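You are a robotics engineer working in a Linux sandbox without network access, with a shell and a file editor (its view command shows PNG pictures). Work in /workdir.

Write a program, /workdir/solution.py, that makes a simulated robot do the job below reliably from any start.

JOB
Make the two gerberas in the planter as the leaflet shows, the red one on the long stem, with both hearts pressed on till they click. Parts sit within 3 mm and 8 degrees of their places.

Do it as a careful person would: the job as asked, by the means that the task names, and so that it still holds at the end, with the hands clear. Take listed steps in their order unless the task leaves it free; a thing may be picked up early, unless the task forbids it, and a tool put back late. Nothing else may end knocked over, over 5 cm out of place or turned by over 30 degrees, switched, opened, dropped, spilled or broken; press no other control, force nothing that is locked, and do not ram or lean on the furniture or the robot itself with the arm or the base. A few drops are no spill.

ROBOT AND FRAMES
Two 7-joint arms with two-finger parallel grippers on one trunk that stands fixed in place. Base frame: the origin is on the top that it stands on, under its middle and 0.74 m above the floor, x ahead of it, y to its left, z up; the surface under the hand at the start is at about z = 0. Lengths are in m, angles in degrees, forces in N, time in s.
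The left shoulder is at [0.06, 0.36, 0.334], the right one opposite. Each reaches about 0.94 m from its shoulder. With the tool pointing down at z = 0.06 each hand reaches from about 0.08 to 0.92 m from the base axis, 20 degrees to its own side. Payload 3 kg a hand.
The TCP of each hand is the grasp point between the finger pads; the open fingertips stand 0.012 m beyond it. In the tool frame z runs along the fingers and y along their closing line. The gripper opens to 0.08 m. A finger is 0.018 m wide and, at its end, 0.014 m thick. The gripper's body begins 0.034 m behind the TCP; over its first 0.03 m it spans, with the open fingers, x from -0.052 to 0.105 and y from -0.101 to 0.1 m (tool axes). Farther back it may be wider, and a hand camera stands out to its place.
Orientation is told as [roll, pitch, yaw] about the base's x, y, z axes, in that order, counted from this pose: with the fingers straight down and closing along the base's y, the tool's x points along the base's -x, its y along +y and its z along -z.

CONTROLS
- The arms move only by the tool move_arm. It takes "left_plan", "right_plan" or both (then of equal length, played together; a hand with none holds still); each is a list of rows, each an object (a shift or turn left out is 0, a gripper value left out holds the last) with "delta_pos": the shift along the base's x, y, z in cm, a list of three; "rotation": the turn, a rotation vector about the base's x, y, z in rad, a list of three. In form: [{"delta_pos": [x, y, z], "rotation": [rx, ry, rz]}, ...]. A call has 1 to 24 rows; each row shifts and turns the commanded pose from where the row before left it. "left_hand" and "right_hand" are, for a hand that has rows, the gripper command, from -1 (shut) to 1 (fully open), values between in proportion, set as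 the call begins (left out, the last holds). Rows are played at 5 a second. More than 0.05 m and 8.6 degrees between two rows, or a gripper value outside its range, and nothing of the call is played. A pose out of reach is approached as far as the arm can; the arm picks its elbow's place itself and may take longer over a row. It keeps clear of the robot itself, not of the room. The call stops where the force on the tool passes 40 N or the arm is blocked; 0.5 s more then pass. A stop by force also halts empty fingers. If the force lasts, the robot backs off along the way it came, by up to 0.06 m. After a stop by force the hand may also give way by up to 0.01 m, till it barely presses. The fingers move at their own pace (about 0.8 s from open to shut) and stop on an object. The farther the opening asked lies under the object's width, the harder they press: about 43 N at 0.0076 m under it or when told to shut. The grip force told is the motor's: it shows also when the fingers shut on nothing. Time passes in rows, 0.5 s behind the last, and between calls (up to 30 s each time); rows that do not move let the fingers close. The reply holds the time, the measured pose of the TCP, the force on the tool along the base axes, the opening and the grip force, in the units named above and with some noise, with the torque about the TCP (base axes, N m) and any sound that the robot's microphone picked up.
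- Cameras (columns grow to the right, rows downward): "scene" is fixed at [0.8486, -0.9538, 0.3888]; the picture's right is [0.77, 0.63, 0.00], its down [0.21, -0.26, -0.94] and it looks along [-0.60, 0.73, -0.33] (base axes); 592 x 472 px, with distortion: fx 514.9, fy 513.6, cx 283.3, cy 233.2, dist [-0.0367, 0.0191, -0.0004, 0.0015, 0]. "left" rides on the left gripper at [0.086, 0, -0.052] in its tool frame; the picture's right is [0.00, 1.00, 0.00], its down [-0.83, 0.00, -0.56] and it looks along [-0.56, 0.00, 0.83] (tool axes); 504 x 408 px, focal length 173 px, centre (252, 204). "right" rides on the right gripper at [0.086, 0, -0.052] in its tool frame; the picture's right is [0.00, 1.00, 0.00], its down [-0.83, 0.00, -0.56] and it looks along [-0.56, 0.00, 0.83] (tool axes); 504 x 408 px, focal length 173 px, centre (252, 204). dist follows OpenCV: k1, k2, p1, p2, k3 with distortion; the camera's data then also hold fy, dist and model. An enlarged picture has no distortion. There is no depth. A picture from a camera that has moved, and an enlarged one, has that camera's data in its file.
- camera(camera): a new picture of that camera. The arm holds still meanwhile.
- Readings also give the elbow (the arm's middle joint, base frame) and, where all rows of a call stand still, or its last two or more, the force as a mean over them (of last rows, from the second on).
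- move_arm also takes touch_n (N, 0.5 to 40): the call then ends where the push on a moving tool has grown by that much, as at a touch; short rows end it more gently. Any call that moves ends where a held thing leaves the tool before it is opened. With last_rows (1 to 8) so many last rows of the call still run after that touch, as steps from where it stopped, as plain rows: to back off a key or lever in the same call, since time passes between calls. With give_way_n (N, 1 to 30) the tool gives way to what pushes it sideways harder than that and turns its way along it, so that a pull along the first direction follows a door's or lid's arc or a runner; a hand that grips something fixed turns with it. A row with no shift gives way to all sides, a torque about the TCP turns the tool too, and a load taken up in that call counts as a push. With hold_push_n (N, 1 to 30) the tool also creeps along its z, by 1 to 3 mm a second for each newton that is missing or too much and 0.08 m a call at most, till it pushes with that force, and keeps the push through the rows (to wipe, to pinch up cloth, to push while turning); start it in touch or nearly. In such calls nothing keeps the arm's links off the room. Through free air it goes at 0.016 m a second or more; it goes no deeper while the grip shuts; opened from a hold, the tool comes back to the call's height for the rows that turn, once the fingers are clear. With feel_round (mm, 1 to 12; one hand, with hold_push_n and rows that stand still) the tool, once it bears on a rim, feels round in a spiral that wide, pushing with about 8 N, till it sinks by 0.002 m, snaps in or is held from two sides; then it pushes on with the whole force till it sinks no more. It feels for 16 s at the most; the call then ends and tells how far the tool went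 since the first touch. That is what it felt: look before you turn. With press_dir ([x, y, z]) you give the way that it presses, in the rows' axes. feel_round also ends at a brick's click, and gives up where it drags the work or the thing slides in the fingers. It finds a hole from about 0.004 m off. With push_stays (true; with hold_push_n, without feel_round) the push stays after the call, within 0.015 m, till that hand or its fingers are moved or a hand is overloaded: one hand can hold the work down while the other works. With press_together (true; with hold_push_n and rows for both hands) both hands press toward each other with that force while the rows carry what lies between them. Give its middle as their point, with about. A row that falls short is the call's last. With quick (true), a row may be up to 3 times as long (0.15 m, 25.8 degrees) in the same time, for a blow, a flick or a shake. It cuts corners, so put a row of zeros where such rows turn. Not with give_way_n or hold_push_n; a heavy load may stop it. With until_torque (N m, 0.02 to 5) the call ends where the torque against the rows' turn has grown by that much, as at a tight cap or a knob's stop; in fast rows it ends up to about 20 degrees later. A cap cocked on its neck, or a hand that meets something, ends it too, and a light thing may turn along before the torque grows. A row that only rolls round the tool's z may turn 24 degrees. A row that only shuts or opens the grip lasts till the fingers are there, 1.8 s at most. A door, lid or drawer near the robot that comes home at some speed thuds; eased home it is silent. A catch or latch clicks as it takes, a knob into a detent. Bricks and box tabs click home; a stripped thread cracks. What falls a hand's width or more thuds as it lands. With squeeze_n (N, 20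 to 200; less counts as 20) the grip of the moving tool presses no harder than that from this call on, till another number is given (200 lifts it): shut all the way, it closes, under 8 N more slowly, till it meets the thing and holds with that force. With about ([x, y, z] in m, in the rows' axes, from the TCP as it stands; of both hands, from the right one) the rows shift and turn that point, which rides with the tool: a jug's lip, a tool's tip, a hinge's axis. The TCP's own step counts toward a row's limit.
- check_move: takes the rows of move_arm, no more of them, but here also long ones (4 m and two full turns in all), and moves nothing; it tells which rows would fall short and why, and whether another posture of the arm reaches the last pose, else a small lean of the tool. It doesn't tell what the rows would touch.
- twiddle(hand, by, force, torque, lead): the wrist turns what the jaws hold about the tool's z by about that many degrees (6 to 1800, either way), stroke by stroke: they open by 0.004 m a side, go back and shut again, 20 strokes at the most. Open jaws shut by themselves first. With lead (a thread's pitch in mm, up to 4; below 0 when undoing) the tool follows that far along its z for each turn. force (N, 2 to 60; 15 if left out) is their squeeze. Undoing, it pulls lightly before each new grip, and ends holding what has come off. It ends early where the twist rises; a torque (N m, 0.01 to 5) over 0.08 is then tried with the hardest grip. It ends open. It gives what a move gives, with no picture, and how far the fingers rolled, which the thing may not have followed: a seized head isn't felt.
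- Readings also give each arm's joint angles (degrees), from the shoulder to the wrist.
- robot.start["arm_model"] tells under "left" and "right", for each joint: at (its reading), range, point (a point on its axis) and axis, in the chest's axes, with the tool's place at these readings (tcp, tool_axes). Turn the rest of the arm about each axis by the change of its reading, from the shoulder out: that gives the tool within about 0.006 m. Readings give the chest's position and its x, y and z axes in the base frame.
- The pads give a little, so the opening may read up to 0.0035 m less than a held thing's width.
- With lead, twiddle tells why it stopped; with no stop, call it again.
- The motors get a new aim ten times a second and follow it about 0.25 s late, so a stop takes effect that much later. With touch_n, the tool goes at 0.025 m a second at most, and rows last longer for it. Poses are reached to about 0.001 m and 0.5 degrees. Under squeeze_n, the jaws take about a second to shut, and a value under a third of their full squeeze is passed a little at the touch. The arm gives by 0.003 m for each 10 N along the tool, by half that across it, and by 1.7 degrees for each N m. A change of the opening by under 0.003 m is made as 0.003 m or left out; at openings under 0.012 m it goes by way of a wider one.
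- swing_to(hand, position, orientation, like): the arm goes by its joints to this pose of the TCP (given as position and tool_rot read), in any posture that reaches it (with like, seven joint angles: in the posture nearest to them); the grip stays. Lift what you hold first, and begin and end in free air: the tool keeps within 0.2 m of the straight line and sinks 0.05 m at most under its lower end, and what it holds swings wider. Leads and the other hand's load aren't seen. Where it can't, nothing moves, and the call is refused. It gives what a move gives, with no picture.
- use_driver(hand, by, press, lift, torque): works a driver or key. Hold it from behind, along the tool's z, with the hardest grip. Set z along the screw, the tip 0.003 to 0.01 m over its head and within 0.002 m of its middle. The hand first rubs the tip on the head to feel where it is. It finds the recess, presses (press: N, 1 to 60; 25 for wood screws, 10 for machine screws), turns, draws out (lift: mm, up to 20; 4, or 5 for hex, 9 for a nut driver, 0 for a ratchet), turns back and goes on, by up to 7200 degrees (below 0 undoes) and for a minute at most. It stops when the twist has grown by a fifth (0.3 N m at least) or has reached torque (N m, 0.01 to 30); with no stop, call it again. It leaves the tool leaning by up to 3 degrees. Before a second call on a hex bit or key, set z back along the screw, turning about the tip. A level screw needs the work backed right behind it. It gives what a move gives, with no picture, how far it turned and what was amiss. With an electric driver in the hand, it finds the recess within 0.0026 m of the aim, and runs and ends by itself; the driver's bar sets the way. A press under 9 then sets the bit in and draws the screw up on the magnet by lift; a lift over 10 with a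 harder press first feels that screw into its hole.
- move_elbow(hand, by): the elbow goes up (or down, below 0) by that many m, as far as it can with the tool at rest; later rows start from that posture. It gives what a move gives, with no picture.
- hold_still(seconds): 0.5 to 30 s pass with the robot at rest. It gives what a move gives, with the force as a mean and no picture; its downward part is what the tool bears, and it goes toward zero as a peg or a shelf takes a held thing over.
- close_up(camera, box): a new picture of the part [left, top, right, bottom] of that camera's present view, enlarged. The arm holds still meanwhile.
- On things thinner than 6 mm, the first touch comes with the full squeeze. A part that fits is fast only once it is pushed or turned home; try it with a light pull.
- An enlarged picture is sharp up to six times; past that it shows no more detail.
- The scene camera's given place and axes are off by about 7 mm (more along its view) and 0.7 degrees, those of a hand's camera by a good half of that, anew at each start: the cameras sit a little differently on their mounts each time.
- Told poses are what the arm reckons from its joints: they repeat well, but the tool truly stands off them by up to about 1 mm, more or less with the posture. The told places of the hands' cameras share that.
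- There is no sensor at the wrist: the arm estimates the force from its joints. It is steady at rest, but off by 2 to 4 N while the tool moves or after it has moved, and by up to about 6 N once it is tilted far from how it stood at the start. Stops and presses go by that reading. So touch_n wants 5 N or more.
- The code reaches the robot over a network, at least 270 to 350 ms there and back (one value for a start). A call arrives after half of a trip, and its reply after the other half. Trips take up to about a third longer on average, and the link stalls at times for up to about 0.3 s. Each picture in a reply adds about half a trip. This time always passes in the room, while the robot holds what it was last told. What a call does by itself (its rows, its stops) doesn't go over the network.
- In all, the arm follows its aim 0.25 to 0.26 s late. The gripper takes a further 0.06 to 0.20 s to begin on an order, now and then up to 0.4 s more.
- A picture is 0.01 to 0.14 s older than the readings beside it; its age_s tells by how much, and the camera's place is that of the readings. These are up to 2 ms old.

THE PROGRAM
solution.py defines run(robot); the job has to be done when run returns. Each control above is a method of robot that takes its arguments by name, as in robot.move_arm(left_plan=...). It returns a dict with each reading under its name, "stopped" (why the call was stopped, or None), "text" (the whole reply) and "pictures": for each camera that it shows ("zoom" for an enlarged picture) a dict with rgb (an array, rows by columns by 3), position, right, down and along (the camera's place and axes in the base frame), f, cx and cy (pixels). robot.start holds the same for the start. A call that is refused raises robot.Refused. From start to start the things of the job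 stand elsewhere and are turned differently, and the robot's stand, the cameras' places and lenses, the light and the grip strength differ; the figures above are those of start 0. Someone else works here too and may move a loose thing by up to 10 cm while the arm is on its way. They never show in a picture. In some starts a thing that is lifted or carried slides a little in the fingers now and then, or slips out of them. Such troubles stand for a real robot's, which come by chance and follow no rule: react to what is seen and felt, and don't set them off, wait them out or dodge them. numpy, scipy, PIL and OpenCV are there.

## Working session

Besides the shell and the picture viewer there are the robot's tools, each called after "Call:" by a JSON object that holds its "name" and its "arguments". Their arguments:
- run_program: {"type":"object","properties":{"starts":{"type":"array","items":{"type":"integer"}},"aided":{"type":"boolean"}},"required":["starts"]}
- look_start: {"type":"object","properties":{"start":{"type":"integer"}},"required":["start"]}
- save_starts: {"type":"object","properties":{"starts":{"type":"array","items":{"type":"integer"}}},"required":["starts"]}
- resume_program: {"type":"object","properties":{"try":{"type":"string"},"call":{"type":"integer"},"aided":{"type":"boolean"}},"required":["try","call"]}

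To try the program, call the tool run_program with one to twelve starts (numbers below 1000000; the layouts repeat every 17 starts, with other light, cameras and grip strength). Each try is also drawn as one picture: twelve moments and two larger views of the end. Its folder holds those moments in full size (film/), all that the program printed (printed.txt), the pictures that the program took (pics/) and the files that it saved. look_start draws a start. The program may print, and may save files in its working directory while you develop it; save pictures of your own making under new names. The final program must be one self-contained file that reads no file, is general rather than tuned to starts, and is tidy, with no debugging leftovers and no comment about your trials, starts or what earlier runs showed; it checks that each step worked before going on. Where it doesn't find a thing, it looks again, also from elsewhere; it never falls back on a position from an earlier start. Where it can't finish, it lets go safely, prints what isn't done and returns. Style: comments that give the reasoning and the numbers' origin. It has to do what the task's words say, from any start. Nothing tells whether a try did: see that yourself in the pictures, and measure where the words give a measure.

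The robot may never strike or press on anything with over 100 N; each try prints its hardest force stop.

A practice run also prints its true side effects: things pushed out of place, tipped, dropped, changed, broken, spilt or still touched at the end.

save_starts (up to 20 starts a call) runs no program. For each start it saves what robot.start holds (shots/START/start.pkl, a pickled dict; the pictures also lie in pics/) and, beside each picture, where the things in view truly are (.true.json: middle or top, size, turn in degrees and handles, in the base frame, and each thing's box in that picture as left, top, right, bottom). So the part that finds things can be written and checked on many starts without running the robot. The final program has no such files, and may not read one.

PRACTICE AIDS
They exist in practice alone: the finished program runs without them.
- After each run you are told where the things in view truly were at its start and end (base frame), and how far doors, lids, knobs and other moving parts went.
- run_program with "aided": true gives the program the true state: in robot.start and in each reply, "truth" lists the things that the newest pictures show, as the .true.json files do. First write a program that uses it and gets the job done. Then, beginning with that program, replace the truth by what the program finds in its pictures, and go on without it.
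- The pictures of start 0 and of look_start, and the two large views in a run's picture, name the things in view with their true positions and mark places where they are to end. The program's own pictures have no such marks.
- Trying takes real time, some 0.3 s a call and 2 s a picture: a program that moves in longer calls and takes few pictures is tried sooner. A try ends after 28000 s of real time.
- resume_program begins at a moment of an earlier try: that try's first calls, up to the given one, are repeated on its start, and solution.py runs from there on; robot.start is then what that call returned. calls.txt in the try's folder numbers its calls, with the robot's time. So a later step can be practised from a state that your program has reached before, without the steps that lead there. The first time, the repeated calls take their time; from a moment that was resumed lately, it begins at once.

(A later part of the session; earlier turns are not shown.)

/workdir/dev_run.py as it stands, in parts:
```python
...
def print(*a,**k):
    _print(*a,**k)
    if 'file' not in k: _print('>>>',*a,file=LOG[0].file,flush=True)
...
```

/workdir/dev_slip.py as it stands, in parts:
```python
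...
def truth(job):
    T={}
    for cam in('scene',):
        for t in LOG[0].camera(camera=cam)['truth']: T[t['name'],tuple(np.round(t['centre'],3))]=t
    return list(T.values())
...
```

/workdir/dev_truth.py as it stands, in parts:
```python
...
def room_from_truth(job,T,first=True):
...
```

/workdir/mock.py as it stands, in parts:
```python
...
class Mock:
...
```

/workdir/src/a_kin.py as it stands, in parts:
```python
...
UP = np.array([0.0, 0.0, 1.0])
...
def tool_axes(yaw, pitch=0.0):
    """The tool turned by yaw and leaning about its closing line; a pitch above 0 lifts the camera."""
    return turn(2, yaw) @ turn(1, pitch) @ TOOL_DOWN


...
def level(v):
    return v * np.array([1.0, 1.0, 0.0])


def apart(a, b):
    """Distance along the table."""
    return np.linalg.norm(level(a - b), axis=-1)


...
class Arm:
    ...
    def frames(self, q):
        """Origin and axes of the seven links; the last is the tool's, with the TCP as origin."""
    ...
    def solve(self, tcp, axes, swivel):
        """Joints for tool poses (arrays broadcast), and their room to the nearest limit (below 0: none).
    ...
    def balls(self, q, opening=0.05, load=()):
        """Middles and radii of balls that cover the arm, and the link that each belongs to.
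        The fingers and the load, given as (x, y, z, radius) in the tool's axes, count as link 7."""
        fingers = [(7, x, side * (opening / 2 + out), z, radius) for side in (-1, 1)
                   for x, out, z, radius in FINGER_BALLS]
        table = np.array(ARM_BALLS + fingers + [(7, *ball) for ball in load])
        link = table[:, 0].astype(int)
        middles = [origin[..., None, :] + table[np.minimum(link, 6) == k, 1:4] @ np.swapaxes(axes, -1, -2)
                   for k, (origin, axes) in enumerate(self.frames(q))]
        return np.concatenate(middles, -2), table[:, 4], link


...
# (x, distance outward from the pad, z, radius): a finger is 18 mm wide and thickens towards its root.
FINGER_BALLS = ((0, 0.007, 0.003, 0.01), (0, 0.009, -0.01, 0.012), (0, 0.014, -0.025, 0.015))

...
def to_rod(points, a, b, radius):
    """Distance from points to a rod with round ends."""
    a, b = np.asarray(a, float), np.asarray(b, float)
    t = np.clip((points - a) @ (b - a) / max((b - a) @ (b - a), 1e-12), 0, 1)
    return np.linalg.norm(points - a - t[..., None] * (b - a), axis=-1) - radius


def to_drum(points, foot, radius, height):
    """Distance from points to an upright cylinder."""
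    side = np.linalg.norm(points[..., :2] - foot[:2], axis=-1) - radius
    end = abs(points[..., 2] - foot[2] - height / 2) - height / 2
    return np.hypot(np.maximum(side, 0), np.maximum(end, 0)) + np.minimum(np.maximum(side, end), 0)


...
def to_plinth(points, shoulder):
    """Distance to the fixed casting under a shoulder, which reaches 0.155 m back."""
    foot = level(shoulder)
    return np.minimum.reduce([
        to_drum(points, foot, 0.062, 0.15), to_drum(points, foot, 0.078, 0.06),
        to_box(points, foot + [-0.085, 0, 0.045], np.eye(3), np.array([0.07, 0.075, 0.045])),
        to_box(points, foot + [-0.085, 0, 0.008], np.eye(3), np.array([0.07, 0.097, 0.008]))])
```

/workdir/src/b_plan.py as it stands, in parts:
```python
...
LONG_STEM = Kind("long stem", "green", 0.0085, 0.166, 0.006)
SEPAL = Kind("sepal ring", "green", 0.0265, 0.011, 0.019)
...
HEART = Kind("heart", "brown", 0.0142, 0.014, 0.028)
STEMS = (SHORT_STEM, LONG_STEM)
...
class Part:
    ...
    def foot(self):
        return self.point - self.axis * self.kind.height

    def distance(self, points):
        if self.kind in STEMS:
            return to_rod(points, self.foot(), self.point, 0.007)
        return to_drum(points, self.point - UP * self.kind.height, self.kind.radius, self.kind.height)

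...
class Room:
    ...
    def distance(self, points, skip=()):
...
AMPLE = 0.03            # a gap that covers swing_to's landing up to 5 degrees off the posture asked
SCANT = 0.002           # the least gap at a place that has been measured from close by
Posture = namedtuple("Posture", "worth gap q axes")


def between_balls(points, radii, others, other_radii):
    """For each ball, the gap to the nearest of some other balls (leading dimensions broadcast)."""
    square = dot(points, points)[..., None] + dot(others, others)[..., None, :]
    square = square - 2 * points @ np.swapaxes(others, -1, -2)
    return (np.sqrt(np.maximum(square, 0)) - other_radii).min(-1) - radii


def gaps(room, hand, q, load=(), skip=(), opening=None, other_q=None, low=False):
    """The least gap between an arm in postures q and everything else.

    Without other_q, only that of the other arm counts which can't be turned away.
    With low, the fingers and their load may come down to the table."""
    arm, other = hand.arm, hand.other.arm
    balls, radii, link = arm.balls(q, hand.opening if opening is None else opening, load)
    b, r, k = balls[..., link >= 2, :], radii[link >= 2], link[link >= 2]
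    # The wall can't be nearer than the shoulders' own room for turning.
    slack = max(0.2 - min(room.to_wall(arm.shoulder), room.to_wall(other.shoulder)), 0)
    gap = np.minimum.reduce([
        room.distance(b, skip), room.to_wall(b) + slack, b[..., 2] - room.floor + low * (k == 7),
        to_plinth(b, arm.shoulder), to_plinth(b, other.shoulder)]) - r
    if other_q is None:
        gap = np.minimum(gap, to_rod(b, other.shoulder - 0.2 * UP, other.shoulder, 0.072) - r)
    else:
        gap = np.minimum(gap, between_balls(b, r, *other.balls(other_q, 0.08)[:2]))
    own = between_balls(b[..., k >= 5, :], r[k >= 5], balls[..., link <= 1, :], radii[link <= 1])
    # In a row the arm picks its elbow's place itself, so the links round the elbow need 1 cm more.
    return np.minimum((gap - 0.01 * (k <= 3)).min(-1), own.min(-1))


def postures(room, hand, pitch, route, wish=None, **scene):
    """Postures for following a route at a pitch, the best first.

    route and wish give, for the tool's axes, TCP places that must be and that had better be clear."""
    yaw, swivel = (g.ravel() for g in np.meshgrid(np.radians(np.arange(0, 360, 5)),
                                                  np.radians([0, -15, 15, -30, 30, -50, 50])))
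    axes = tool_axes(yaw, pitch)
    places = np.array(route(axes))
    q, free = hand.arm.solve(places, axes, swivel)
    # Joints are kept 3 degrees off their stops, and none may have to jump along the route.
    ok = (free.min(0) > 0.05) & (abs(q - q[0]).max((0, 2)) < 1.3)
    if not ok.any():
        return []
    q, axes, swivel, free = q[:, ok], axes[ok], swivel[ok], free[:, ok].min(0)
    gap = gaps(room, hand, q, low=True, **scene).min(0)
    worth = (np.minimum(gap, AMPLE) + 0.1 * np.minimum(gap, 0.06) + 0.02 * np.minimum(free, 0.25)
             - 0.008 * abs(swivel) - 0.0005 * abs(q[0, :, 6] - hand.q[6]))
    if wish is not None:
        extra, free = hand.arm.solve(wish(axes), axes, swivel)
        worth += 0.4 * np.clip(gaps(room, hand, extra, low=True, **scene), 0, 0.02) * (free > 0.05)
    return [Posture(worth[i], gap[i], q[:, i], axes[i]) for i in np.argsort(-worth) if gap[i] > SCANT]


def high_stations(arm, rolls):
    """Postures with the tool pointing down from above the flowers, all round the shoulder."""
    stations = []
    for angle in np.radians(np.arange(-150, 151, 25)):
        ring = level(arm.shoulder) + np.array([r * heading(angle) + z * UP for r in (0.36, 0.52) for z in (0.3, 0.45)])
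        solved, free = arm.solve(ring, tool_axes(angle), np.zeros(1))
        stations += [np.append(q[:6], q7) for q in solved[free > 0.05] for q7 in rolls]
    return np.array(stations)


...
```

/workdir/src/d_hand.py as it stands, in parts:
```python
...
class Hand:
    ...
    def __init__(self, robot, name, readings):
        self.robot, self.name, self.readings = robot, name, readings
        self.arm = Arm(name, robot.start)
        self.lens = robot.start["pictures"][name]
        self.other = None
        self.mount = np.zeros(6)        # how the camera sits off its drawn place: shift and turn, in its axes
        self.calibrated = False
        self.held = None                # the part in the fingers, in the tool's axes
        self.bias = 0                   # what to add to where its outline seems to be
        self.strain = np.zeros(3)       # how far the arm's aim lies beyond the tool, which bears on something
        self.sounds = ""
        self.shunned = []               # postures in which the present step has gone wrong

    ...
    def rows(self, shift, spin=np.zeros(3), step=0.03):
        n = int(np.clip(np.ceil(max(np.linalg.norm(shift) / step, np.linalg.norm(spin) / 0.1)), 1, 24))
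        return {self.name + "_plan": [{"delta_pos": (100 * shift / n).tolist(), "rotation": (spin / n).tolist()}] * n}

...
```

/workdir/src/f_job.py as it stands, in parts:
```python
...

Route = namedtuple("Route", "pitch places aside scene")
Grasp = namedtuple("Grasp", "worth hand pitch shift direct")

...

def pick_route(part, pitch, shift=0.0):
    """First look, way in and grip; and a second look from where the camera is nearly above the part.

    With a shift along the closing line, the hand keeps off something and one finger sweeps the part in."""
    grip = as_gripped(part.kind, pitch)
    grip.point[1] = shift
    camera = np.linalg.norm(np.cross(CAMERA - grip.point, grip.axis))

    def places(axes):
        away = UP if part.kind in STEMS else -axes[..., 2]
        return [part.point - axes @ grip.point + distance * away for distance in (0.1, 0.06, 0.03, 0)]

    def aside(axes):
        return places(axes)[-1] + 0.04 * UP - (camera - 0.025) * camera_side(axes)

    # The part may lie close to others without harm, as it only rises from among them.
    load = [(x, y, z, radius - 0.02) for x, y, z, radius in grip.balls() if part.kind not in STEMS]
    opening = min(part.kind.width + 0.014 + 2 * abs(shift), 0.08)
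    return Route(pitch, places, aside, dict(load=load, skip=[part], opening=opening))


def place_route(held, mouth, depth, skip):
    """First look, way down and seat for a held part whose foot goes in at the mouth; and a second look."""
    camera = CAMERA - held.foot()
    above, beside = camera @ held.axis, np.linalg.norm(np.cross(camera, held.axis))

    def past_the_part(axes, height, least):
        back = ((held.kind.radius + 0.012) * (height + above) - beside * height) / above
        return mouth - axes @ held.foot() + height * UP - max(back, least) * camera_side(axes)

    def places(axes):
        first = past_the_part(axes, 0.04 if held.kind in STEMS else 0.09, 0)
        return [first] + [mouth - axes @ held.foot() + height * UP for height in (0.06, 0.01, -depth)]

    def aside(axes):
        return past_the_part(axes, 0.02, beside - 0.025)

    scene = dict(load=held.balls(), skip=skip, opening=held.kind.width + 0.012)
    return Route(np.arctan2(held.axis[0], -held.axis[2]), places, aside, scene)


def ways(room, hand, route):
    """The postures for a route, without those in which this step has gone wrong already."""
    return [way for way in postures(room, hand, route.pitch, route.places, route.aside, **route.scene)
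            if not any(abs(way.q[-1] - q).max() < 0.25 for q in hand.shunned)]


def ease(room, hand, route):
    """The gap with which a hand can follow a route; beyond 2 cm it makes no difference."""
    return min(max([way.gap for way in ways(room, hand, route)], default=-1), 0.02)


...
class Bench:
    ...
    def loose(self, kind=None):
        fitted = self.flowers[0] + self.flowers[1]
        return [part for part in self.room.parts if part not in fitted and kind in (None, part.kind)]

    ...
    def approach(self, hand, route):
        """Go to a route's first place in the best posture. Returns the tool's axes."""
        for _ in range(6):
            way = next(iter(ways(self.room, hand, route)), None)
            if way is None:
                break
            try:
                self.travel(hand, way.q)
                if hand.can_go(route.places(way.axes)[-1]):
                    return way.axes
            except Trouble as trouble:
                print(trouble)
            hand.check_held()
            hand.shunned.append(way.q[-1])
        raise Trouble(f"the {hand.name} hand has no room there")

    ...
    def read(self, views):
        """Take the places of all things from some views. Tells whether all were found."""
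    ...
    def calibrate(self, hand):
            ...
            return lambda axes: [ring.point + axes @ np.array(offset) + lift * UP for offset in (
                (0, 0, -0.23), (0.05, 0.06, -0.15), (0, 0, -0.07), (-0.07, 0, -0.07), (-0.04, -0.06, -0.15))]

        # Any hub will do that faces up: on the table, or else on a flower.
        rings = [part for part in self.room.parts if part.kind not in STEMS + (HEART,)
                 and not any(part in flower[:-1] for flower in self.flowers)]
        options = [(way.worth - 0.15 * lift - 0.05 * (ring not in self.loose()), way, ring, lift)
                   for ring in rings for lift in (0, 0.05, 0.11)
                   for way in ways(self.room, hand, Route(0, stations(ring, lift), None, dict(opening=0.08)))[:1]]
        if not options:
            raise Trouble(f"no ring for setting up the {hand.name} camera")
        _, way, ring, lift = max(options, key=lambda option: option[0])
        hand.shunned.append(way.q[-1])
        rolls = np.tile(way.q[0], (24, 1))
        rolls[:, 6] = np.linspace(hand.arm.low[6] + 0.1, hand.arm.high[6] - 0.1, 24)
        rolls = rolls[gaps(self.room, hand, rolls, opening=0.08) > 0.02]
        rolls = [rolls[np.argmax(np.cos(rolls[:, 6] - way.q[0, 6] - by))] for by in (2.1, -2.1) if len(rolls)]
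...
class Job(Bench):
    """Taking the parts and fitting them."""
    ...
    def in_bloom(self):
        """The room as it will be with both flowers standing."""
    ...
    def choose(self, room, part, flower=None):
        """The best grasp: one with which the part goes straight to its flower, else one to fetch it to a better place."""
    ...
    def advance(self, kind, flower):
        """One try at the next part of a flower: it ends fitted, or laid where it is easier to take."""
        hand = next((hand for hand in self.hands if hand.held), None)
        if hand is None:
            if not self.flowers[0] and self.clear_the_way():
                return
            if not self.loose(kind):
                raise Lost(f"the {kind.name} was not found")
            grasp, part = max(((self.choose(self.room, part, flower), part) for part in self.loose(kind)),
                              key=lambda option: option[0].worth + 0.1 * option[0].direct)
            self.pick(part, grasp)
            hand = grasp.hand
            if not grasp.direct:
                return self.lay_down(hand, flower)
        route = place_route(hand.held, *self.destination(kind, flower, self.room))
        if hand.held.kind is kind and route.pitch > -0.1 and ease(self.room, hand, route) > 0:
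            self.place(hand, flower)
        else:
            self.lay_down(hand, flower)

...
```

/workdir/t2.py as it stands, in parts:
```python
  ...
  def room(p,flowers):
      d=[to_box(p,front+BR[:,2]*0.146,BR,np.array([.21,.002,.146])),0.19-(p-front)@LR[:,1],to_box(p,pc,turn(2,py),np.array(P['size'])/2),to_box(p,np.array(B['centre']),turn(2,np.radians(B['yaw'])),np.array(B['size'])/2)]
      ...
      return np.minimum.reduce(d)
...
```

View /workdir/start0/pics/000_scene.png

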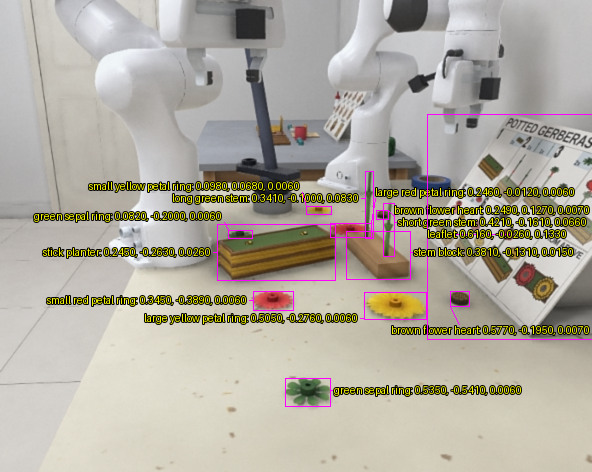

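```bash
cd /workdir; ls runs shots; cat lib.py mock.py truth.py lg.py mm.py plot.py; cat p7.py
```

```text
runs:
002_start11
003_start11
004_start11
005_start5
006_start13
007_start10
008_start5
009_start5
010_start5
011_start0
011_start18
012_start34
012_start35
012_start36
012_start37
012_start38
012_start39
012_start40
012_start41
012_start42
013_start43
013_start44
013_start45
013_start46
013_start47
013_start48
013_start49
013_start50
014_start51
015_start51
016_start51
017_start51
018_start51
018_start52
019_start52
020_start53
020_start54
020_start56
020_start57
020_start64
020_start67
021_start51

shots:
0
1
10
11
12
13
14
15
16
2
3
4
5
6
7
8
9
import glob,pickle
exec(''.join(open(f).read() for f in sorted(glob.glob('/workdir/src/*.py'))))
import pickle,time,sys,copy
for f in 'src/a_kin.py src/b_plan.py src/c_fit.py src/d_hand.py src/e_find.py src/f_job.py dev_truth.py'.split(): exec(compile(open(f).read(),f,'exec'))
from truth import truth
class Mock:
    class Refused(Exception): pass
    def __init__(s,n):
        s.start=pickle.load(open(f'shots/{n}/start.pkl','rb')); s.A={k:Arm(k,s.start) for k in('left','right')}
        s.q={k:np.radians(s.start[k+'_joint angles'])*s.A[k].sign for k in s.A}; s.w={k:.08 for k in s.A}; s.n=0; s.swings=0
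    def reply(s):
        s.n+=1; r={'stopped':None,'text':''}
        for k,a in s.A.items():
            p,R=a.frames(s.q[k])[6]; r[k+'_position']=p.tolist(); r[k+'_tool_rot']=Rotation.from_matrix(R@TOOL_DOWN).as_euler('xyz',degrees=True).tolist()
            r[k+'_joint angles']=np.degrees(s.q[k]*a.sign).tolist(); r[k+'_width']=s.w[k]
        return r
    def swing_to(s,hand,position,orientation,like): s.swings+=1; s.q[hand]=np.radians(like)*s.A[hand].sign; return s.reply()
    def check_move(s,**k): return {'stopped':None}
    def move_arm(s,touch_n=None,**k):
        for n,a in s.A.items():
            if n+'_hand' in k: s.w[n]=(k[n+'_hand']+1)*.04
            if n+'_plan' in k:
                p,R=a.frames(s.q[n])[6]; sw=a.swivel(s.q[n])
                for row in k[n+'_plan']:
                    p=p+np.array(row.get('delta_pos',[0,0,0]))/100; R=Rotation.from_rotvec(row.get('rotation',[0,0,0])).as_matrix()@R
                if k[n+'_plan']!=[{}]:
                    q,free=a.solve(p,R,sw)
                    if free>-.01: s.q[n]=q
        return s.reply()
import json
def truth(s):
    T={}
    for c in ['scene','left','right']:
        for t in json.load(open(f'shots/{s%17}/pics/000_{c}.true.json'))['things']:
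            T[(t['name'],tuple(t['centre']))]=t
    return list(T.values())
_truth=truth
def truth(s):
    T=_truth(s); s%=17
    sep=lambda x,y:dict(name='green sepal ring',centre=[x,y,.006],yaw=0,tilt=0,foot_top_z=[0,.011])
    have=lambda n:sum(t['name']==n for t in T)
    if have('green sepal ring')<2: T.append({3:sep(.011,-.188),11:sep(.13,-.074),15:sep(.104,-.133)}[s])
    if not have('stem block'): T.append({11:dict(name='stem block',centre=[.3815,-.135,.015],yaw=-34,tilt=0,foot_top_z=[0,.03])}[s])
    return T
# lg.py RUN [first last] : compact log
import sys,re
L=open(sys.argv[1]+'/log.txt').read().split('\n'); a,b=(int(sys.argv[2]),int(sys.argv[3])) if len(sys.argv)>3 else (None,None); n=0
for l in L:
    m=re.match(r'(\d+) \d+s (.*)',l)
    if m: n=int(m[1]); l=f'{n} {m[2]}'
    l=re.sub(r'; the commanded pose.*','',l).replace('move_arm ','').replace('the force on the tool changed by as much as was asked','touch')
    if a is None:
        if l.startswith(('PICK','>>>','SLIDE','SHORT','REFUSED')) or 'heard' in l: print(n,l[:150] if 'heard' not in l else 'heard '+l.split('heard')[1][:30])
    elif a<=n<=b and not ('check_move' in l and 'short' not in l) and 'look_closely' not in l:
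        if len(sys.argv)<5: l=re.sub(r' q=\[.*?\]','',l)
        print(l[:420 if l.startswith('READ') else 200])
# mm.py RUN k1 k2 ... : the program's k-th pictures (the # numbers of log.txt)
import sys,cv2,glob,numpy as np
run=sys.argv[1]; ims=[]; F=sorted([f for f in glob.glob(f'{run}/pics/*.png') if '/000_' not in f],key=lambda f:int(f.split('/')[-1].split('_')[0]))
for n in sys.argv[2:]:
    im=cv2.resize(cv2.imread(F[int(n)-1]),(504,408)); cv2.putText(im,n,(4,18),0,.6,(255,0,0),2); ims.append(im)
c=min(len(ims),4)
while len(ims)%c: ims.append(ims[0]*0)
cv2.imwrite('m1.png',np.vstack([np.hstack(ims[i:i+c]) for i in range(0,len(ims),c)]))
import cv2,numpy as np
def scatter(x,y,c,title,W=420,H=330):
    im=np.full((H,W,3),255,np.uint8); x,y,c=map(lambda v:np.asarray(v,float),(x,y,c))
    n=lambda v,u:(u-v.min())/max(np.ptp(v),1e-9)
    X=lambda u:int(45+n(x,u)*(W-55)); Y=lambda u:int(H-22-n(y,u)*(H-45))
    for u in np.linspace(x.min(),x.max(),6): cv2.line(im,(X(u),20),(X(u),H-20),(225,)*3); cv2.putText(im,'%.3g'%u,(X(u)-22,H-5),0,.38,(0,0,0))
    for u in np.linspace(y.min(),y.max(),7): cv2.line(im,(45,Y(u)),(W,Y(u)),(225,)*3); cv2.putText(im,'%.3f'%u,(0,Y(u)+4),0,.38,(0,0,0))
    col=cv2.applyColorMap((n(c,c)*255).astype(np.uint8)[:,None],cv2.COLORMAP_JET)[:,0]
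    for a,b,k in zip(x,y,col): cv2.circle(im,(X(a),Y(b)),3,k.tolist(),-1)
    cv2.putText(im,title+' [%.3g..%.3g]'%(c.min(),c.max()),(30,13),0,.45,(0,0,0)); return im
def sheet(ims,name='g0.png',c=4):
    while len(ims)%c: ims.append(ims[0]*0)
    cv2.imwrite(name,np.vstack([np.hstack(ims[i:i+c]) for i in range(0,len(ims),c)]))
from mock import *
m=Mock(0); job=Job(m); L,R=job.hands
def near(ql,qr):
    a,ra,ka=L.arm.balls(np.radians(ql)*L.arm.sign,.02); b,rb,kb=R.arm.balls(np.radians(qr)*R.arm.sign)
    D=np.linalg.norm(a[:,None]-b,axis=-1)-ra[:,None]-rb; i,j=np.unravel_index(D.argmin(),D.shape)
    mast=to_mast(a)-ra; pole=to_rod(a,(0,0,.11),(-.19,0,.95),.021)-ra
    print(ql,qr[0],'gap %.3f'%D.min(),'L link',ka[i],ARM_BALLS[i],'R link',kb[j],ARM_BALLS[j],'pole %.3f'%pole.min(),ka[pole.argmin()], 'plinth %.3f'%(to_plinth(a,R.arm.shoulder)-ra).min())
near([83,12,4,124,-2,44,19],[40,-8,0,57,0,132,0])
near([84,14,4,124,-2,41,19],[40,-8,0,57,0,132,0])
near([84,22,3,125,-2,34,19],[40,-8,0,57,0,132,0])
near([86,21,2,125,-1,34,19],[66,-9,3,57,1,131,0])
near([66,-3,9,127,0,56,17],[66,-9,3,57,1,131,0])
near([75,-3,0,127,0,56,19],[66,-9,3,57,1,131,0])
near([77,36,0,90,0,54,-73],[10,-9,3,57,1,131,0])
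near([46,41,38,88,-27,61,61],[14,-9,-3,58,-1,131,0])
```

```bash
cd /workdir; cp -r src src_bak1; cat p5.py p6.py | head -60; cat dev_guard.py; cat dev_slip.py
```

```text
from mock import *
for s in range(17):
    m=Mock(s); job=Job(m); T=truth(s); room_from_truth(job,T); room=job.room
    out=[]
    for h in job.hands:
        g0=gaps(room,h,h.q,other_q=h.other.q)
        q0=h.q.copy()
        h.go(h.tcp+0.1*UP+0.05*unit(level(h.arm.shoulder-h.tcp)))
        out.append((h.name,'start %.3f'%g0,'rise %.3f'%gaps(room,h,np.linspace(q0,h.q,8),other_q=h.other.q)[1:].min()))
    for h in job.hands:
        d=h.tcp-h.arm.shoulder; q=held_high(np.arctan2(d[1],d[0]),h.q[6]); line=np.linspace(h.q,q,20)
        out.append(('head %.0f'%np.degrees(q[0]),'%.3f'%gaps(room,h,line,other_q=h.other.q).min(),'wall %.2f'%(room.to_wall(h.arm.balls(q)[0])-h.arm.balls(q)[1])[8:].min())); h.swing(q)
    for h in job.hands:
        q=held_high(-0.7*np.sign(h.arm.shoulder[1])); line=np.linspace(h.q,q,20)
        out.append('%.3f'%gaps(room,h,line,other_q=h.other.q).min()); h.swing(q)
    mid,b,_=room.leaflet
    print(s,out,'leaf',mid[:2].round(2),np.degrees(np.arctan2(b[1],b[0])).round())
    for t in T:
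        if t['name']=='pen pot': print('   pen pot',t,(np.array(t['centre'])-mid)@b)
from mock import *
m=Mock(0); job=Job(m); T=truth(0); room_from_truth(job,T); room=job.room
L,R=job.hands
def setq(h,q): m.q[h.name]=np.radians(q)*h.arm.sign; h.readings.update({k:v for k,v in m.reply().items() if k in h.readings})
setq(L,[84,22,3,125,-2,34,19]); setq(R,[40,-8,0,57,0,132,0]); job.resting.add(R)
for k,f in zip(STEMS,(0,1)):
    p=job.loose(k)[0]; p.point=job.sockets[f]+UP*(k.height-SOCKET_DEPTH); job.flowers[f].append(p)
room.parts.remove(min(job.loose(SEPAL),key=lambda p:p.point[0])); L.held=as_gripped(SEPAL,0); m.w['left']=.0174
old=m.swing_to
def sw(**k): print(k['hand'],np.round(k['position'],3),np.round(k['orientation']),np.round(k['like'])); return old(**k)
m.swing_to=sw
route=place_route(L.held,*job.destination(SEPAL,0,room))
for w in ways(room,L,route)[:5]: print(round(w.worth,4),round(w.gap,3),np.degrees(w.q[0]*L.arm.sign).round(),np.degrees(w.q[-1]*L.arm.sign).round())
job.approach(L,route)

import pickle,re
def run(robot):
    job=Job(robot); L,R=job.hands; rng=np.random.default_rng(1); out=[]
    L.go(np.array([.42,.05,.42])); R.go(np.array([.35,-.45,.45])); R.swing(held_high(-0.9)); L.swing(L.arm.solve(np.array([.35,0,.35]),tool_axes(-.8),0)[0])
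    L.grip(.04)
    for i in range(900):
        if i==600: L.grip(.08)
        if i==750: R.swing(held_high(0.3))
        which=rng.choice(3,p=[.7,.15,.15])
        c=[level(R.arm.shoulder),level(L.arm.shoulder),np.zeros(3)][which]
        for _ in range(100):
            phi=np.radians([rng.uniform(-20,120),rng.uniform(-150,60),rng.uniform(-80,100)][which]); z=rng.choice([.015,.015,.05,.1,.15,.22])
            yaw=rng.uniform(-np.pi,np.pi); pitch=rng.choice([0,0,0,.25,-.3,.5]); axes=tool_axes(yaw,pitch)
            r0=[.26,.34,.2][which]; p0=c+r0*heading(phi)+z*UP
            q,free=L.arm.solve(np.array([p0,p0-.08*heading(phi)]),axes,0)
            if free.min()>.1 and (which==2 or apart(p0,0)>.14): break
        else: continue
        # turn the wrist the way that the joint can
        mid=level(p0)*.5+np.array([.2,0,.3]); total=(q[0,6]-q[0,0])-(L.q[6]-L.q[0])
        a1=turn(2,-total/2)@L.axes; a2=turn(2,-total)@L.axes
        poses=[(mid,a1),(level(p0)+.3*UP,a2),(p0,axes)]+[(p0-.009*k*heading(phi),axes) for k in range(1,22)]
        rows=[]; p,a=L.tcp,L.axes
        for p2,a2 in poses:
            rows.append({'delta_pos':(100*(p2-p)).tolist(),'rotation':Rotation.from_matrix(a2@a.T).as_rotvec().tolist()}); p,a=p2,a2
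        try: r=robot.check_move(left_plan=rows)
        except robot.Refused as e: r={'refused':str(e)}
        out.append(dict(which=which,phi=phi,z=z,yaw=yaw,pitch=pitch,poses=poses,opening=L.opening,rq=R.q,text=' '.join(str(v) for k,v in r.items() if 'short' in k or k=='refused')))
    pickle.dump(out,open('guard.pkl','wb'))

def note(*a): print(*a,file=LOG[0].file,flush=True)
LOG=[]
def truth(job):
    T={}
    for cam in('scene',):
        for t in LOG[0].camera(camera=cam)['truth']: T[t['name'],tuple(np.round(t['centre'],3))]=t
    return list(T.values())
def run(robot):
    L=Logged(robot); LOG.append(L); job=Job(L)
    import json
    T=robot.start['truth']
    room_from_truth(job,T)
    room_from_truth(job,truth(job))
    print(len(job.room.parts),'parts',T[0])
    n=0
    for rnd in range(5):
        for part in sorted(job.loose(),key=lambda p:p.kind in STEMS):
            kind=part.kind
            try:
                g=job.choose(job.room,part)
                if g.worth<0.012 or g.shift: continue
                hand=g.hand; route=pick_route(part,g.pitch); hand.shunned=[]
                hand.grip(route.scene['opening']); axes=job.approach(hand,route); first,_,near,grip=route.places(axes)
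                hand.go(near,axes); hand.go(grip); hand.grip(0); at=hand.tcp
                if not hand.holds(kind): print('missed',kind.name); hand.grip(.06); hand.go(first); job.room.parts.remove(part); continue
                hand.held=as_gripped(kind,g.pitch); job.room.parts.remove(part); n+=1; t0=L.n; note('PICK',kind.name)
                hand.go(first); hand.check_held(); hand.rise(0.12 if kind not in STEMS else 0.02); hand.check_held()
                up=hand.tcp; to=level(job.room.planter[0]-up); hand.go(up+0.1*unit(to)); hand.check_held(); hand.go(up); hand.check_held()
                hand.go(at+0.045*UP); hand.check_held()
                tt=[t for t in L.camera(camera=hand.name)['truth'] if NAMES.get(t['name']) is kind and np.linalg.norm(t['centre']-hand.tcp)<.09]
                for t in tt:
                    d=((t['centre']-hand.tcp)@hand.axes-(hand.held.point-hand.held.axis*kind.height/2))*1000
                    if abs(d).max()>2 or t['tilt']>1: print('slide',n,kind.name,d.round(1),t['tilt'],hand.opening)
                hand.settle(at+0.04*UP) if kind in STEMS else None
                hand.go(at+0.0005*UP,wary=True); hand.grip(route.scene['opening']); hand.held=None; job.room.parts.append(part); hand.go(first)
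            except Trouble as e:
                print(n,kind.name,'call',L.n,str(e)[:70],hand.tcp.round(3),hand.opening)
                hand.held=None; hand.grip(.06)
                try: hand.go(level(hand.tcp)+max(hand.tcp[2],.3)*UP)
                except Trouble: pass
                for t in L.camera(camera=hand.name)['truth']:
                    if NAMES.get(t['name']) is kind: print('   ',{k:v for k,v in t.items() if k in('centre','yaw','tilt','foot_top_z')})
                room_from_truth(job,L.truth,False)
    print(n,'picks')
```

```bash
cd /workdir; grep -l -i "slipped\|left the tool" runs/*/printed.txt runs/*/log.txt 2>/dev/null; grep -h -B1 -A0 "left the tool" runs/0{12,13,14,18,20}*/log.txt | cut -c1-260; cat runs/01[4-7]*/printed.txt | cut -c1-200 | head -80
```

```text
runs/018_start52/printed.txt
runs/020_start64/printed.txt
runs/018_start52/log.txt
runs/019_start52/log.txt
runs/020_start64/log.txt
144 250s swing_to left swing<follow<travel t=228.6 [0.1438,-0.1436,0.1697] [-12.1,0.9,151.4] F[-0.7,1.1,0.4] w=0.0173 q=[48,14,35,127,-20,52,-111] dq=0.4  
145 253s swing_to left swing<follow<travel t=230.4 [0.1874,-0.1439,0.2681] [-2.3,0.1,169.2] F[0.3,-0.4,2.8] w=0.0 q=[64,1,12,127,-1,54,-114] dq=11.9 stopped (left hand): the held thing left the tool; the commanded pose is now the measured one {'heard': 'thud',
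>>> the left arm's swing was stopped: stopped (left hand): the held thing left the tool; the commanded pose is now the measured one
--
451 790s move_arm left go<pick<pick t=691.6 [0.1738,-0.0511,0.1144] [0.0,-0.1,-65.0] F[0.6,0.8,-0.5] w=0.0268 q=[71,5,4,152,-1,23,10]  
452 793s swing_to left swing<follow<travel t=693.4 [0.2125,-0.0928,0.1626] [0.1,-0.2,-62.5] F[-0.5,1.5,1.4] w=0.0 q=[68,4,4,142,-1,34,9] dq=30.9 stopped (left hand): the held thing left the tool; the commanded pose is now the measured one {'heard': 'thud', 'st
>>> the left arm's swing was stopped: stopped (left hand): the held thing left the tool; the commanded pose is now the measured one
--
366 646s swing_to left swing<follow<travel t=560.3 [0.1427,-0.1023,0.1494] [-1.5,-4.1,-137.1] F[-1.8,-1.4,0.5] w=0.0269 q=[33,7,46,144,-2,30,-58] dq=1.0  
367 648s swing_to left swing<follow<travel t=561.8 [0.1502,-0.1058,0.1651] [-1.4,-7.3,-121.2] F[-1.5,0.3,0.5] w=0.0 q=[32,4,46,145,7,28,-50] dq=60.6 stopped (left hand): the held thing left the tool; the commanded pose is now the measured one {'heard': 'thud',
>>> the left arm's swing was stopped: stopped (left hand): the held thing left the tool; the commanded pose is now the measured one
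the large yellow ring is no longer where it was
the short stem is not between the fingers as it should be
the short stem is not between the fingers as it should be
the short stem is not between the fingers as it should be
the short stem is not between the fingers as it should be
the short stem is not between the fingers as it should be
the short stem is not between the fingers as it should be
the short stem is not between the fingers as it should be
the short stem is not between the fingers as it should be
the short stem is not between the fingers as it should be
GAVE UP the short stem could not be fitted
left mount [-5.5  0.5 -1.1] [ 0.52 -0.01 -0.03]
right mount [0. 0. 0.] [0. 0. 0.]
swing_to was refused: it found no way there; nothing moved
swing_to was refused: it found no way there; nothing moved
swing_to was refused: it found no way there; nothing moved
SLIDE [0.03 0.05 0.07] [0.  0.1 0. ]
LEFT short stem 0.2
SLIDE [ 0.16  0.03 -0.08] [ 0. -0. -0.]
LEFT long stem -0.3
swing_to was refused: it found no way there; nothing moved
swing_to was refused: it found no way there; nothing moved
swing_to was refused: it found no way there; nothing moved
swing_to was refused: it found no way there; nothing moved
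swing_to was refused: it found no way there; nothing moved
swing_to was refused: it found no way there; nothing moved
the left hand has no room there
swing_to was refused: it found no way there; nothing moved
swing_to was refused: it found no way there; nothing moved
swing_to was refused: it found no way there; nothing moved
swing_to was refused: it found no way there; nothing moved
swing_to was refused: it found no way there; nothing moved
swing_to was refused: it found no way there; nothing moved
the left hand has no room there
GAVE UP the left hand did not get there: None
left mount [-4.9  0.6 -0.8] [ 0.54 -0.1  -0.12]
right mount [0. 0. 0.] [0. 0. 0.]
SLIDE [0.06 0.05 0.04] [0.  0.2 0. ]
LEFT short stem 0.3
SLIDE [-0.17 -0.05  0.09] [-0.1 -0.1  0. ]
LEFT long stem 0.5
SLIDE [ 0.04 -0.03  0.  ] [-0. -0.  0.]
LEFT sepal ring -1.3
SLIDE [-0.    0.02 -0.  ] [ 0. -0. -0.]
LEFT sepal ring -0.9
SLIDE [ 0.06  0.01 -0.  ] [ 0. -0. -0.]
LEFT large yellow ring -0.8
SLIDE [0.03 0.01 0.  ] [ 0. -0.  0.]
LEFT large red ring -1.1
the small yellow ring is not between the fingers as it should be
the small yellow ring is no longer where it was
SLIDE [0.04 0.03 0.01] [ 0. -0. -0.]
LEFT small yellow ring -1.0
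SLIDE [ 0.06 -0.    0.01] [0. 0. 0.]
LEFT small red ring -0.8
SLIDE [ 0.3  0.4 -0. ] [ 0.  0. -0.]
LEFT heart 0.0
HEART left 4.338956404214417e-05 {'stopped': None, 'text': "clock: 559.1\nleft_position: [0.2255, -0.3203, 0.1568]\nleft_tool_rot: [0.4, 0.0, -154.9]\nleft_wrist_force: [0.4, 0.9, 19.0]\nleft_wrist_to
the left hand did not get there: None
the left camera doesn't show what it should
the left camera doesn't show what it should
the left camera doesn't show what it should
the left camera doesn't show what it should
the left camera doesn't show what it should
the left camera doesn't show what it should
the left camera doesn't show what it should
the left camera doesn't show what it should
the left camera doesn't show what it should
GAVE UP the heart could not be fitted
left mount [-5.3  0.5 -1.4] [ 0.5  -0.01 -0.07]
right mount [-1.5  0.1  4.7] [0.26 0.28 0.11]
the long stem is not between the fingers as it should be
the socket is not where it was
the long stem is not between the fingers as it should be
the socket is not where it was
the long stem is not between the fingers as it should be
the socket is not where it was
the long stem is not between the fingers as it should be
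the socket is not where it was
the long stem is not between the fingers as it should be
```

```bash
cd /workdir; cat runs/019_start52/printed.txt | cut -c1-220; grep -h "odd" runs/018_start52/log.txt runs/020_start64/log.txt | sort | uniq -c | cut -c1-200; for r in runs/012* runs/013*; do echo $r $(wc -l < $r/printed.txt) $(grep -c -i "lost\|slip\|drop" $r/printed.txt); done
```

```text
10 parts {'name': 'stick planter', 'centre': [0.274, -0.184, 0.026], 'size': [0.214, 0.074, 0.052], 'yaw': 42.0, 'tilt': 0, 'foot_top_z': [0.0, 0.052]}
1 sepal ring call 14 the left hand did not get there: out of reach [ 0.058 -0.176  0.225] 0.0175
    {'centre': [0.058, -0.176, 0.006], 'yaw': -51.0, 'tilt': 0, 'foot_top_z': [0.0, 0.011]}
    {'centre': [0.316, -0.346, 0.006], 'yaw': 84.0, 'tilt': 0, 'foot_top_z': [0.0, 0.011]}
13 sepal ring call 217 the left hand did not get there: stopped in row 6 (left hand): the hel [ 0.317 -0.346  0.062] 0.0
    {'centre': [0.059, -0.176, 0.006], 'yaw': -51.0, 'tilt': 0, 'foot_top_z': [0.0, 0.011]}
    {'centre': [0.317, -0.345, 0.006], 'yaw': 109.0, 'tilt': 0, 'foot_top_z': [0.0, 0.011]}
the right arm would meet the robot itself
the right arm would meet the robot itself
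19 sepal ring call 323 the left hand did not get there: stopped in row 4 (left hand): the hel [ 0.059 -0.176  0.133] 0.0
    {'centre': [0.029, -0.198, 0.006], 'yaw': -49.0, 'tilt': 0, 'foot_top_z': [0.0, 0.011]}
    {'centre': [0.317, -0.345, 0.006], 'yaw': 109.0, 'tilt': 0, 'foot_top_z': [0.0, 0.011]}
22 sepal ring call 369 the left hand did not get there: out of reach [ 0.316 -0.344  0.226] 0.0178
    {'centre': [0.029, -0.198, 0.006], 'yaw': -49.0, 'tilt': 0, 'foot_top_z': [0.0, 0.011]}
    {'centre': [0.316, -0.344, 0.006], 'yaw': 109.0, 'tilt': 0, 'foot_top_z': [0.0, 0.011]}
the right arm would meet the robot itself
the right arm would meet the robot itself
the right arm's swing was stopped: stopped (left hand): the arm was blocked; the commanded pose is now the measured one
31 sepal ring call 528 the left hand did not get there: out of reach [ 0.316 -0.344  0.228] 0.0175
    {'centre': [0.03, -0.197, 0.006], 'yaw': -39.0, 'tilt': 0, 'foot_top_z': [0.0, 0.011]}
    {'centre': [0.317, -0.344, 0.006], 'yaw': 109.0, 'tilt': 0, 'foot_top_z': [0.0, 0.011]}
the right arm would meet the robot itself
40 sepal ring call 686 the left hand did not get there: out of reach [ 0.317 -0.344  0.232] 0.0175
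    {'centre': [0.03, -0.197, 0.006], 'yaw': -39.0, 'tilt': 0, 'foot_top_z': [0.0, 0.011]}
    {'centre': [0.326, -0.343, 0.006], 'yaw': -126.0, 'tilt': 180, 'foot_top_z': [0.0, 0.011]}
the right arm would meet the robot itself
45 picks
runs/012_start34 0 0
runs/012_start35 0 0
runs/012_start36 0 0
runs/012_start37 0 0
runs/012_start38 0 0
runs/012_start39 0 0
runs/012_start40 0 0
runs/012_start41 0 0
runs/012_start42 0 0
runs/013_start43 0 0
runs/013_start44 0 0
runs/013_start45 0 0
runs/013_start46 0 0
runs/013_start47 0 0
runs/013_start48 0 0
runs/013_start49 0 0
runs/013_start50 0 0
```

```bash
cd /workdir; python3 - <<'E'
import re
def sub(f,a,b,n=1):
    s=open(f).read(); assert s.count(a)>=1,(f,a); open(f,'w').write(s.replace(a,b) if n==0 else s.replace(a,b,n))
A='src/a_kin.py'; B='src/b_plan.py'; J='src/f_job.py'; H='src/d_hand.py'
sub(A,'''        The fingers and the load, given as (x, y, z, radius) in the tool's axes, count as link 7."""''','''        The fingers count as link 7; the load, given as (x, y, z, radius) in the tool's axes, as link 8."""''')
sub(A,'[(7, *ball) for ball in load]','[(8, *ball) for ball in load]')
sub(A,'((0, 0.007, 0.003, 0.01)','((0, 0.007, 0.002, 0.01)')
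sub(A,'''def to_drum(points, foot, radius, height):
    """Distance from points to an upright cylinder."""
    side = np.linalg.norm(points[..., :2] - foot[:2], axis=-1) - radius
    end = abs(points[..., 2] - foot[2] - height / 2) - height / 2
''','''def to_drum(points, foot, radius, height, axis=UP):
    """Distance from points to a cylinder."""
    up = (points - foot) @ axis
    side = np.linalg.norm(points - foot - up[..., None] * axis, axis=-1) - radius
    end = abs(up - height / 2) - height / 2
''')
open(A,'a').write('''

def to_guard(points, shoulder):
    """Distance to the drum round an arm's foot that the robot itself keeps the hands out of (as check_move tells)."""
    return to_drum(points, level(shoulder), 0.098, 0.16)
''')
sub(B,'''        return self.point - self.axis * self.kind.height

''','''        return self.point - self.axis * self.kind.height

    def middle(self):
        return self.point - self.axis * self.kind.height / 2

''')
sub(B,'to_drum(points, self.point - UP * self.kind.height, self.kind.radius, self.kind.height)','to_drum(points, self.foot(), self.kind.radius, self.kind.height, self.axis)')
sub(B,'low * (k == 7)','low * (k >= 7)')
sub(B,'''    if other_q is None:
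        gap = np.minimum(gap, to_rod(b, other.shoulder - 0.2 * UP, other.shoulder, 0.072) - r)
    else:
        gap = np.minimum(gap, between_balls(b, r, *other.balls(other_q, 0.08)[:2]))
''','''    # The guard is no solid thing, so a third of the gap will do there; it leaves the load alone.
    guard = np.minimum(to_guard(b, arm.shoulder), to_guard(b, other.shoulder)) - r
    gap = np.minimum(gap, np.where((k >= 5) & (k <= 7), 3 * guard, 1))
    # Between the arms the guard wants some 13 mm.
    if other_q is None:
        gap = np.minimum(gap, to_rod(b, other.shoulder - 0.2 * UP, other.shoulder, 0.085) - r)
    else:
        gap = np.minimum(gap, between_balls(b, r, *other.balls(other_q, 0.08)[:2]) - 0.013)
''')
sub(B,'''Posture = namedtuple("Posture", "worth gap q axes")
''','''YAWS = np.radians(np.arange(0, 360, 5))

# axes: the ways that the tool may be turned. places and aside give, for such axes, the TCP places that
# must be and one that had better be clear. scene: what gaps() has to know.
Route = namedtuple("Route", "axes places aside scene")
Posture = namedtuple("Posture", "worth gap q axes")
''')
s=open(B).read(); i=s.index('def postures('); j=s.index('def high_stations')
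s=s[:i]+'''def postures(room, hand, route):
    """Postures for following a route, the best first; but none near a pose in which this step has gone wrong."""
    steep = route.axes[:, 2, 2].max() < -0.5
    swivels = np.radians([0, -15, 15, -30, 30, -50, 50] if steep else np.arange(-180, 180, 20))
    axes, swivel = np.repeat(route.axes, len(swivels), 0), np.tile(swivels, len(route.axes))
    places = np.array([np.broadcast_to(place, (len(axes), 3)) for place in route.places(axes)])
    q, free = hand.arm.solve(places, axes, swivel)
    # Joints are kept 3 degrees off their stops, and none may have to jump along the route.
    ok = (free.min(0) > 0.05) & (abs(q - q[0]).max((0, 2)) < 1.3)
    for place, turned in hand.shunned:
        ok &= (np.linalg.norm(places[-1] - place, axis=1) > 0.03) | (np.linalg.norm(axes - turned, axis=(1, 2)) > 0.2)
    if not ok.any():
        return []
    q, axes, swivel, free = q[:, ok], axes[ok], swivel[ok], free[:, ok].min(0)
    gap = gaps(room, hand, q, low=True, **route.scene).min(0)
    # The arm likes its elbow high, and goes back there in the rows.
    sag = abs(swivel) if steep else 4 * (0.65 - hand.arm.frames(q[-1])[3][0][:, 2])
    worth = (np.minimum(gap, AMPLE) + 0.1 * np.minimum(gap, 0.06) + 0.02 * np.minimum(free, 0.25)
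             - 0.008 * sag - 0.0005 * abs(q[0, :, 6] - hand.q[6]))
    if route.aside:
        extra, free = hand.arm.solve(route.aside(axes), axes, swivel)
        worth += 0.4 * np.clip(gaps(room, hand, extra, low=True, **route.scene), 0, 0.02) * (free > 0.05)
    return [Posture(worth[i], gap[i], q[:, i], axes[i]) for i in np.argsort(-worth) if gap[i] > SCANT]


'''+s[j:]
open(B,'w').write(s)
sub(H,'self.shunned = []               # postures in which the present step has gone wrong','self.shunned = []               # places and axes of the tool at which the present step has gone wrong')
sub(J,'Route = namedtuple("Route", "pitch places aside scene")\n','')
sub(J,'return Route(pitch, places,','return Route(tool_axes(YAWS, pitch), places,')
sub(J,'Route(np.arctan2(held.axis[0], -held.axis[2]), places','Route(tool_axes(YAWS, upright_pitch(held)), places')
s=open(J).read(); i=s.index('def ways('); j=s.index('def ease(')
s=s[:i]+s[j:]
s=s.replace('in ways(','in postures(').replace('iter(ways(','iter(postures(').replace('Route(0, stations','Route(tool_axes(YAWS), stations')
s=s.replace('hand.shunned.append(way.q[-1])','hand.shunned.append(hand.arm.frames(way.q[-1])[6])').replace('route.pitch > -0.1','upright_pitch(hand.held) > -0.1')
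s=s.replace('''def pick_route(''','''def upright_pitch(held):
    """The tool's pitch at which a held part stands upright."""
    return np.arctan2(held.axis[0], -held.axis[2])


def pick_route(''',1)
open(J,'w').write(s)
E
cat > q1.py <<'E'
from mock import *
import sys
for s in (map(int,sys.argv[1:]) if len(sys.argv)>1 else range(17)):
    t0=time.time(); m=Mock(s); job=Job(m); T=truth(s); room_from_truth(job,T); out=[]
    for p in job.loose():
        f=int(p.kind.colour=='red' or p.kind is LONG_STEM)
        g=job.choose(job.room,p,f); g2=job.choose(job.in_bloom(),p) if p.kind not in STEMS else g
        if min(g.worth,g2.worth)<0.012 or not g.direct: out.append('%s now %.3f %s p%.2f s%.3f %s later %.3f p%.2f'%(p.kind.name,g.worth,g.hand.name,g.pitch,g.shift,'direct' if g.direct else 'FETCH',g2.worth,g2.pitch))
    print(s,'%.0fs'%(time.time()-t0),*out,sep='\n    ')
E
python3 q1.py
```

```text
0
    9s
    sepal ring now 0.020 right p0.00 s0.000 FETCH later 0.020 p0.00
1
    12s
    heart now 0.009 left p0.50 s0.000 direct later 0.013 p0.50
2
    13s
    large red ring now 0.018 right p-0.18 s0.000 FETCH later 0.015 p-0.18
3
    9s
4
    9s
5
    20s
    sepal ring now 0.015 left p-0.18 s0.021 FETCH later 0.015 p-0.18
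    small yellow ring now 0.017 right p-0.35 s0.000 FETCH later 0.017 p-0.35
    heart now -0.002 left p0.50 s-0.021 FETCH later -0.002 p0.50
6
    14s
    heart now 0.002 right p0.25 s-0.021 FETCH later -1.000 p0.00
7
    8s
    large yellow ring now 0.020 right p0.00 s0.000 FETCH later 0.020 p0.00
8
    9s
9
    8s
10
    9s
11
    8s
12
    9s
13
    9s
14
    10s
    small yellow ring now 0.016 right p-0.35 s0.000 FETCH later 0.016 p-0.35
    heart now 0.020 right p0.00 s0.000 FETCH later 0.020 p0.00
15
    10s
    sepal ring now 0.020 right p0.00 s0.000 FETCH later 0.020 p0.00
    small yellow ring now 0.020 right p0.00 s0.000 FETCH later 0.020 p0.00
    heart now 0.020 right p0.00 s0.000 FETCH later 0.020 p0.00
16
    10s
```

```bash
cd /workdir; cat > q2.py <<'E'
from mock import *
import sys
ims=[]
for s in map(int,sys.argv[1:]):
    m=Mock(s); job=Job(m); T=truth(s); room_from_truth(job,T); room=job.room
    g=np.moveaxis(np.mgrid[0.65:-0.15:-0.0016,0.45:-0.65:-0.0016,0:1],0,-1)[:,:,0]+0.008*UP
    d=np.minimum.reduce([room.distance(g)]+[to_plinth(g,h.arm.shoulder) for h in job.hands])
    gd=np.minimum.reduce([to_guard(g,h.arm.shoulder) for h in job.hands])
    im=np.full(g.shape,255,np.uint8); im[gd<0]=(220,220,255); im[d<0]=90
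    col=dict(green=(0,160,0),red=(0,0,255),yellow=(0,220,255),brown=(20,60,120))
    for p in room.parts: im[apart(g,p.point)<p.kind.radius]=col[p.kind.colour]
    cv2.putText(im,str(s),(5,20),0,.7,(0,0,0)); ims.append(im)
    for p in job.loose(HEART)+job.loose(SEPAL):
        if apart(p.point,job.hands[1].arm.shoulder)<.19 or s==1:
            print(s,p.kind.name,p.point.round(3),'from base %.3f'%apart(p.point,job.hands[1].arm.shoulder))
            for sh in(0,.021,-.021):
                print('   ',sh,[[round(float(ease(room,h,pick_route(p,pi,sh)))*1000) for pi in(-.35,-.18,0,.25,.5,.68,.85,1.0)] for h in job.hands])
while len(ims)%2: ims.append(ims[0]*0)
cv2.imwrite('g0.png',np.vstack([np.hstack(ims[i:i+2]) for i in range(0,len(ims),2)]))
E
python3 q2.py 5 6 1 2
```

```text
5 sepal ring [ 0.063 -0.226  0.011] from base 0.134
    0 [[15, -1000, -1000, -1000, -1000, -1000, 11, -1000], [-1000, -1000, -1000, -1000, -1000, -1000, 11, -1000]]
    0.021 [[20, 20, -1000, -1000, -1000, -1000, -1000, -1000], [-1000, -1000, -1000, -1000, -1000, -1000, 10, -1000]]
    -0.021 [[20, 17, -1000, -1000, 7, 20, 11, -1000], [-1000, -1000, -1000, -1000, -1000, -1000, 11, -1000]]
6 heart [ 0.199 -0.25   0.014] from base 0.177
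    0 [[20, 20, 20, 20, 20, 20, 9, -1000], [-1000, -1000, -1000, -1000, 20, 20, 9, -1000]]
    0.021 [[20, 20, 20, 20, 20, 20, 9, -1000], [-1000, -1000, -1000, -1000, 12, 20, 9, -1000]]
    -0.021 [[20, 20, 20, 20, 20, 20, 9, -1000], [-1000, -1000, -1000, -1000, -1000, 20, 9, -1000]]
1 heart [ 0.09  -0.057  0.014] from base 0.304
    0 [[10, 5, -1000, 4, 13, 12, 9, -1000], [10, -1000, -1000, -1000, 13, 12, 9, -1000]]
    0.021 [[7, 5, -1000, 11, 20, 20, 9, -1000], [-1000, -1000, -1000, 9, 20, 20, 9, -1000]]
    -0.021 [[20, 15, -1000, 4, 9, 4, 4, -1000], [12, 3, -1000, -1000, -1000, 4, -1000, -1000]]
1 heart [ 0.411 -0.374  0.014] from base 0.351
    0 [[20, 20, -1000, 20, 20, 20, 9, -1000], [20, 20, 20, 20, 20, 20, 9, -1000]]
    0.021 [[20, 20, 20, 20, 20, 15, -1000, -1000], [20, 20, 20, 20, 20, 20, 9, -1000]]
    -0.021 [[20, 20, 20, 20, 20, 17, 7, -1000], [20, 20, 20, 20, 20, 20, 9, -1000]]
1 sepal ring [ 0.059 -0.176  0.011] from base 0.184
    0 [[20, 20, 20, 20, 20, 18, 7, -1000], [-1000, -1000, -1000, -1000, 20, 14, 11, -1000]]
    0.021 [[19, 20, 20, 20, 20, 10, 7, -1000], [-1000, -1000, -1000, -1000, 18, 20, 3, -1000]]
    -0.021 [[20, 20, 20, 20, 20, 20, 11, -1000], [-1000, -1000, -1000, -1000, 13, 17, 11, -1000]]
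1 sepal ring [ 0.316 -0.346  0.011] from base 0.256
    0 [[20, 20, 20, 20, 20, 18, -1000, -1000], [20, -1000, -1000, 20, 20, 20, 11, -1000]]
    0.021 [[20, 20, 20, 20, 20, 20, -1000, -1000], [20, 20, -1000, 20, 20, 20, 11, -1000]]
    -0.021 [[20, 20, 20, 20, 20, 15, -1000, -1000], [20, 20, -1000, 20, 20, 20, 11, -1000]]
```

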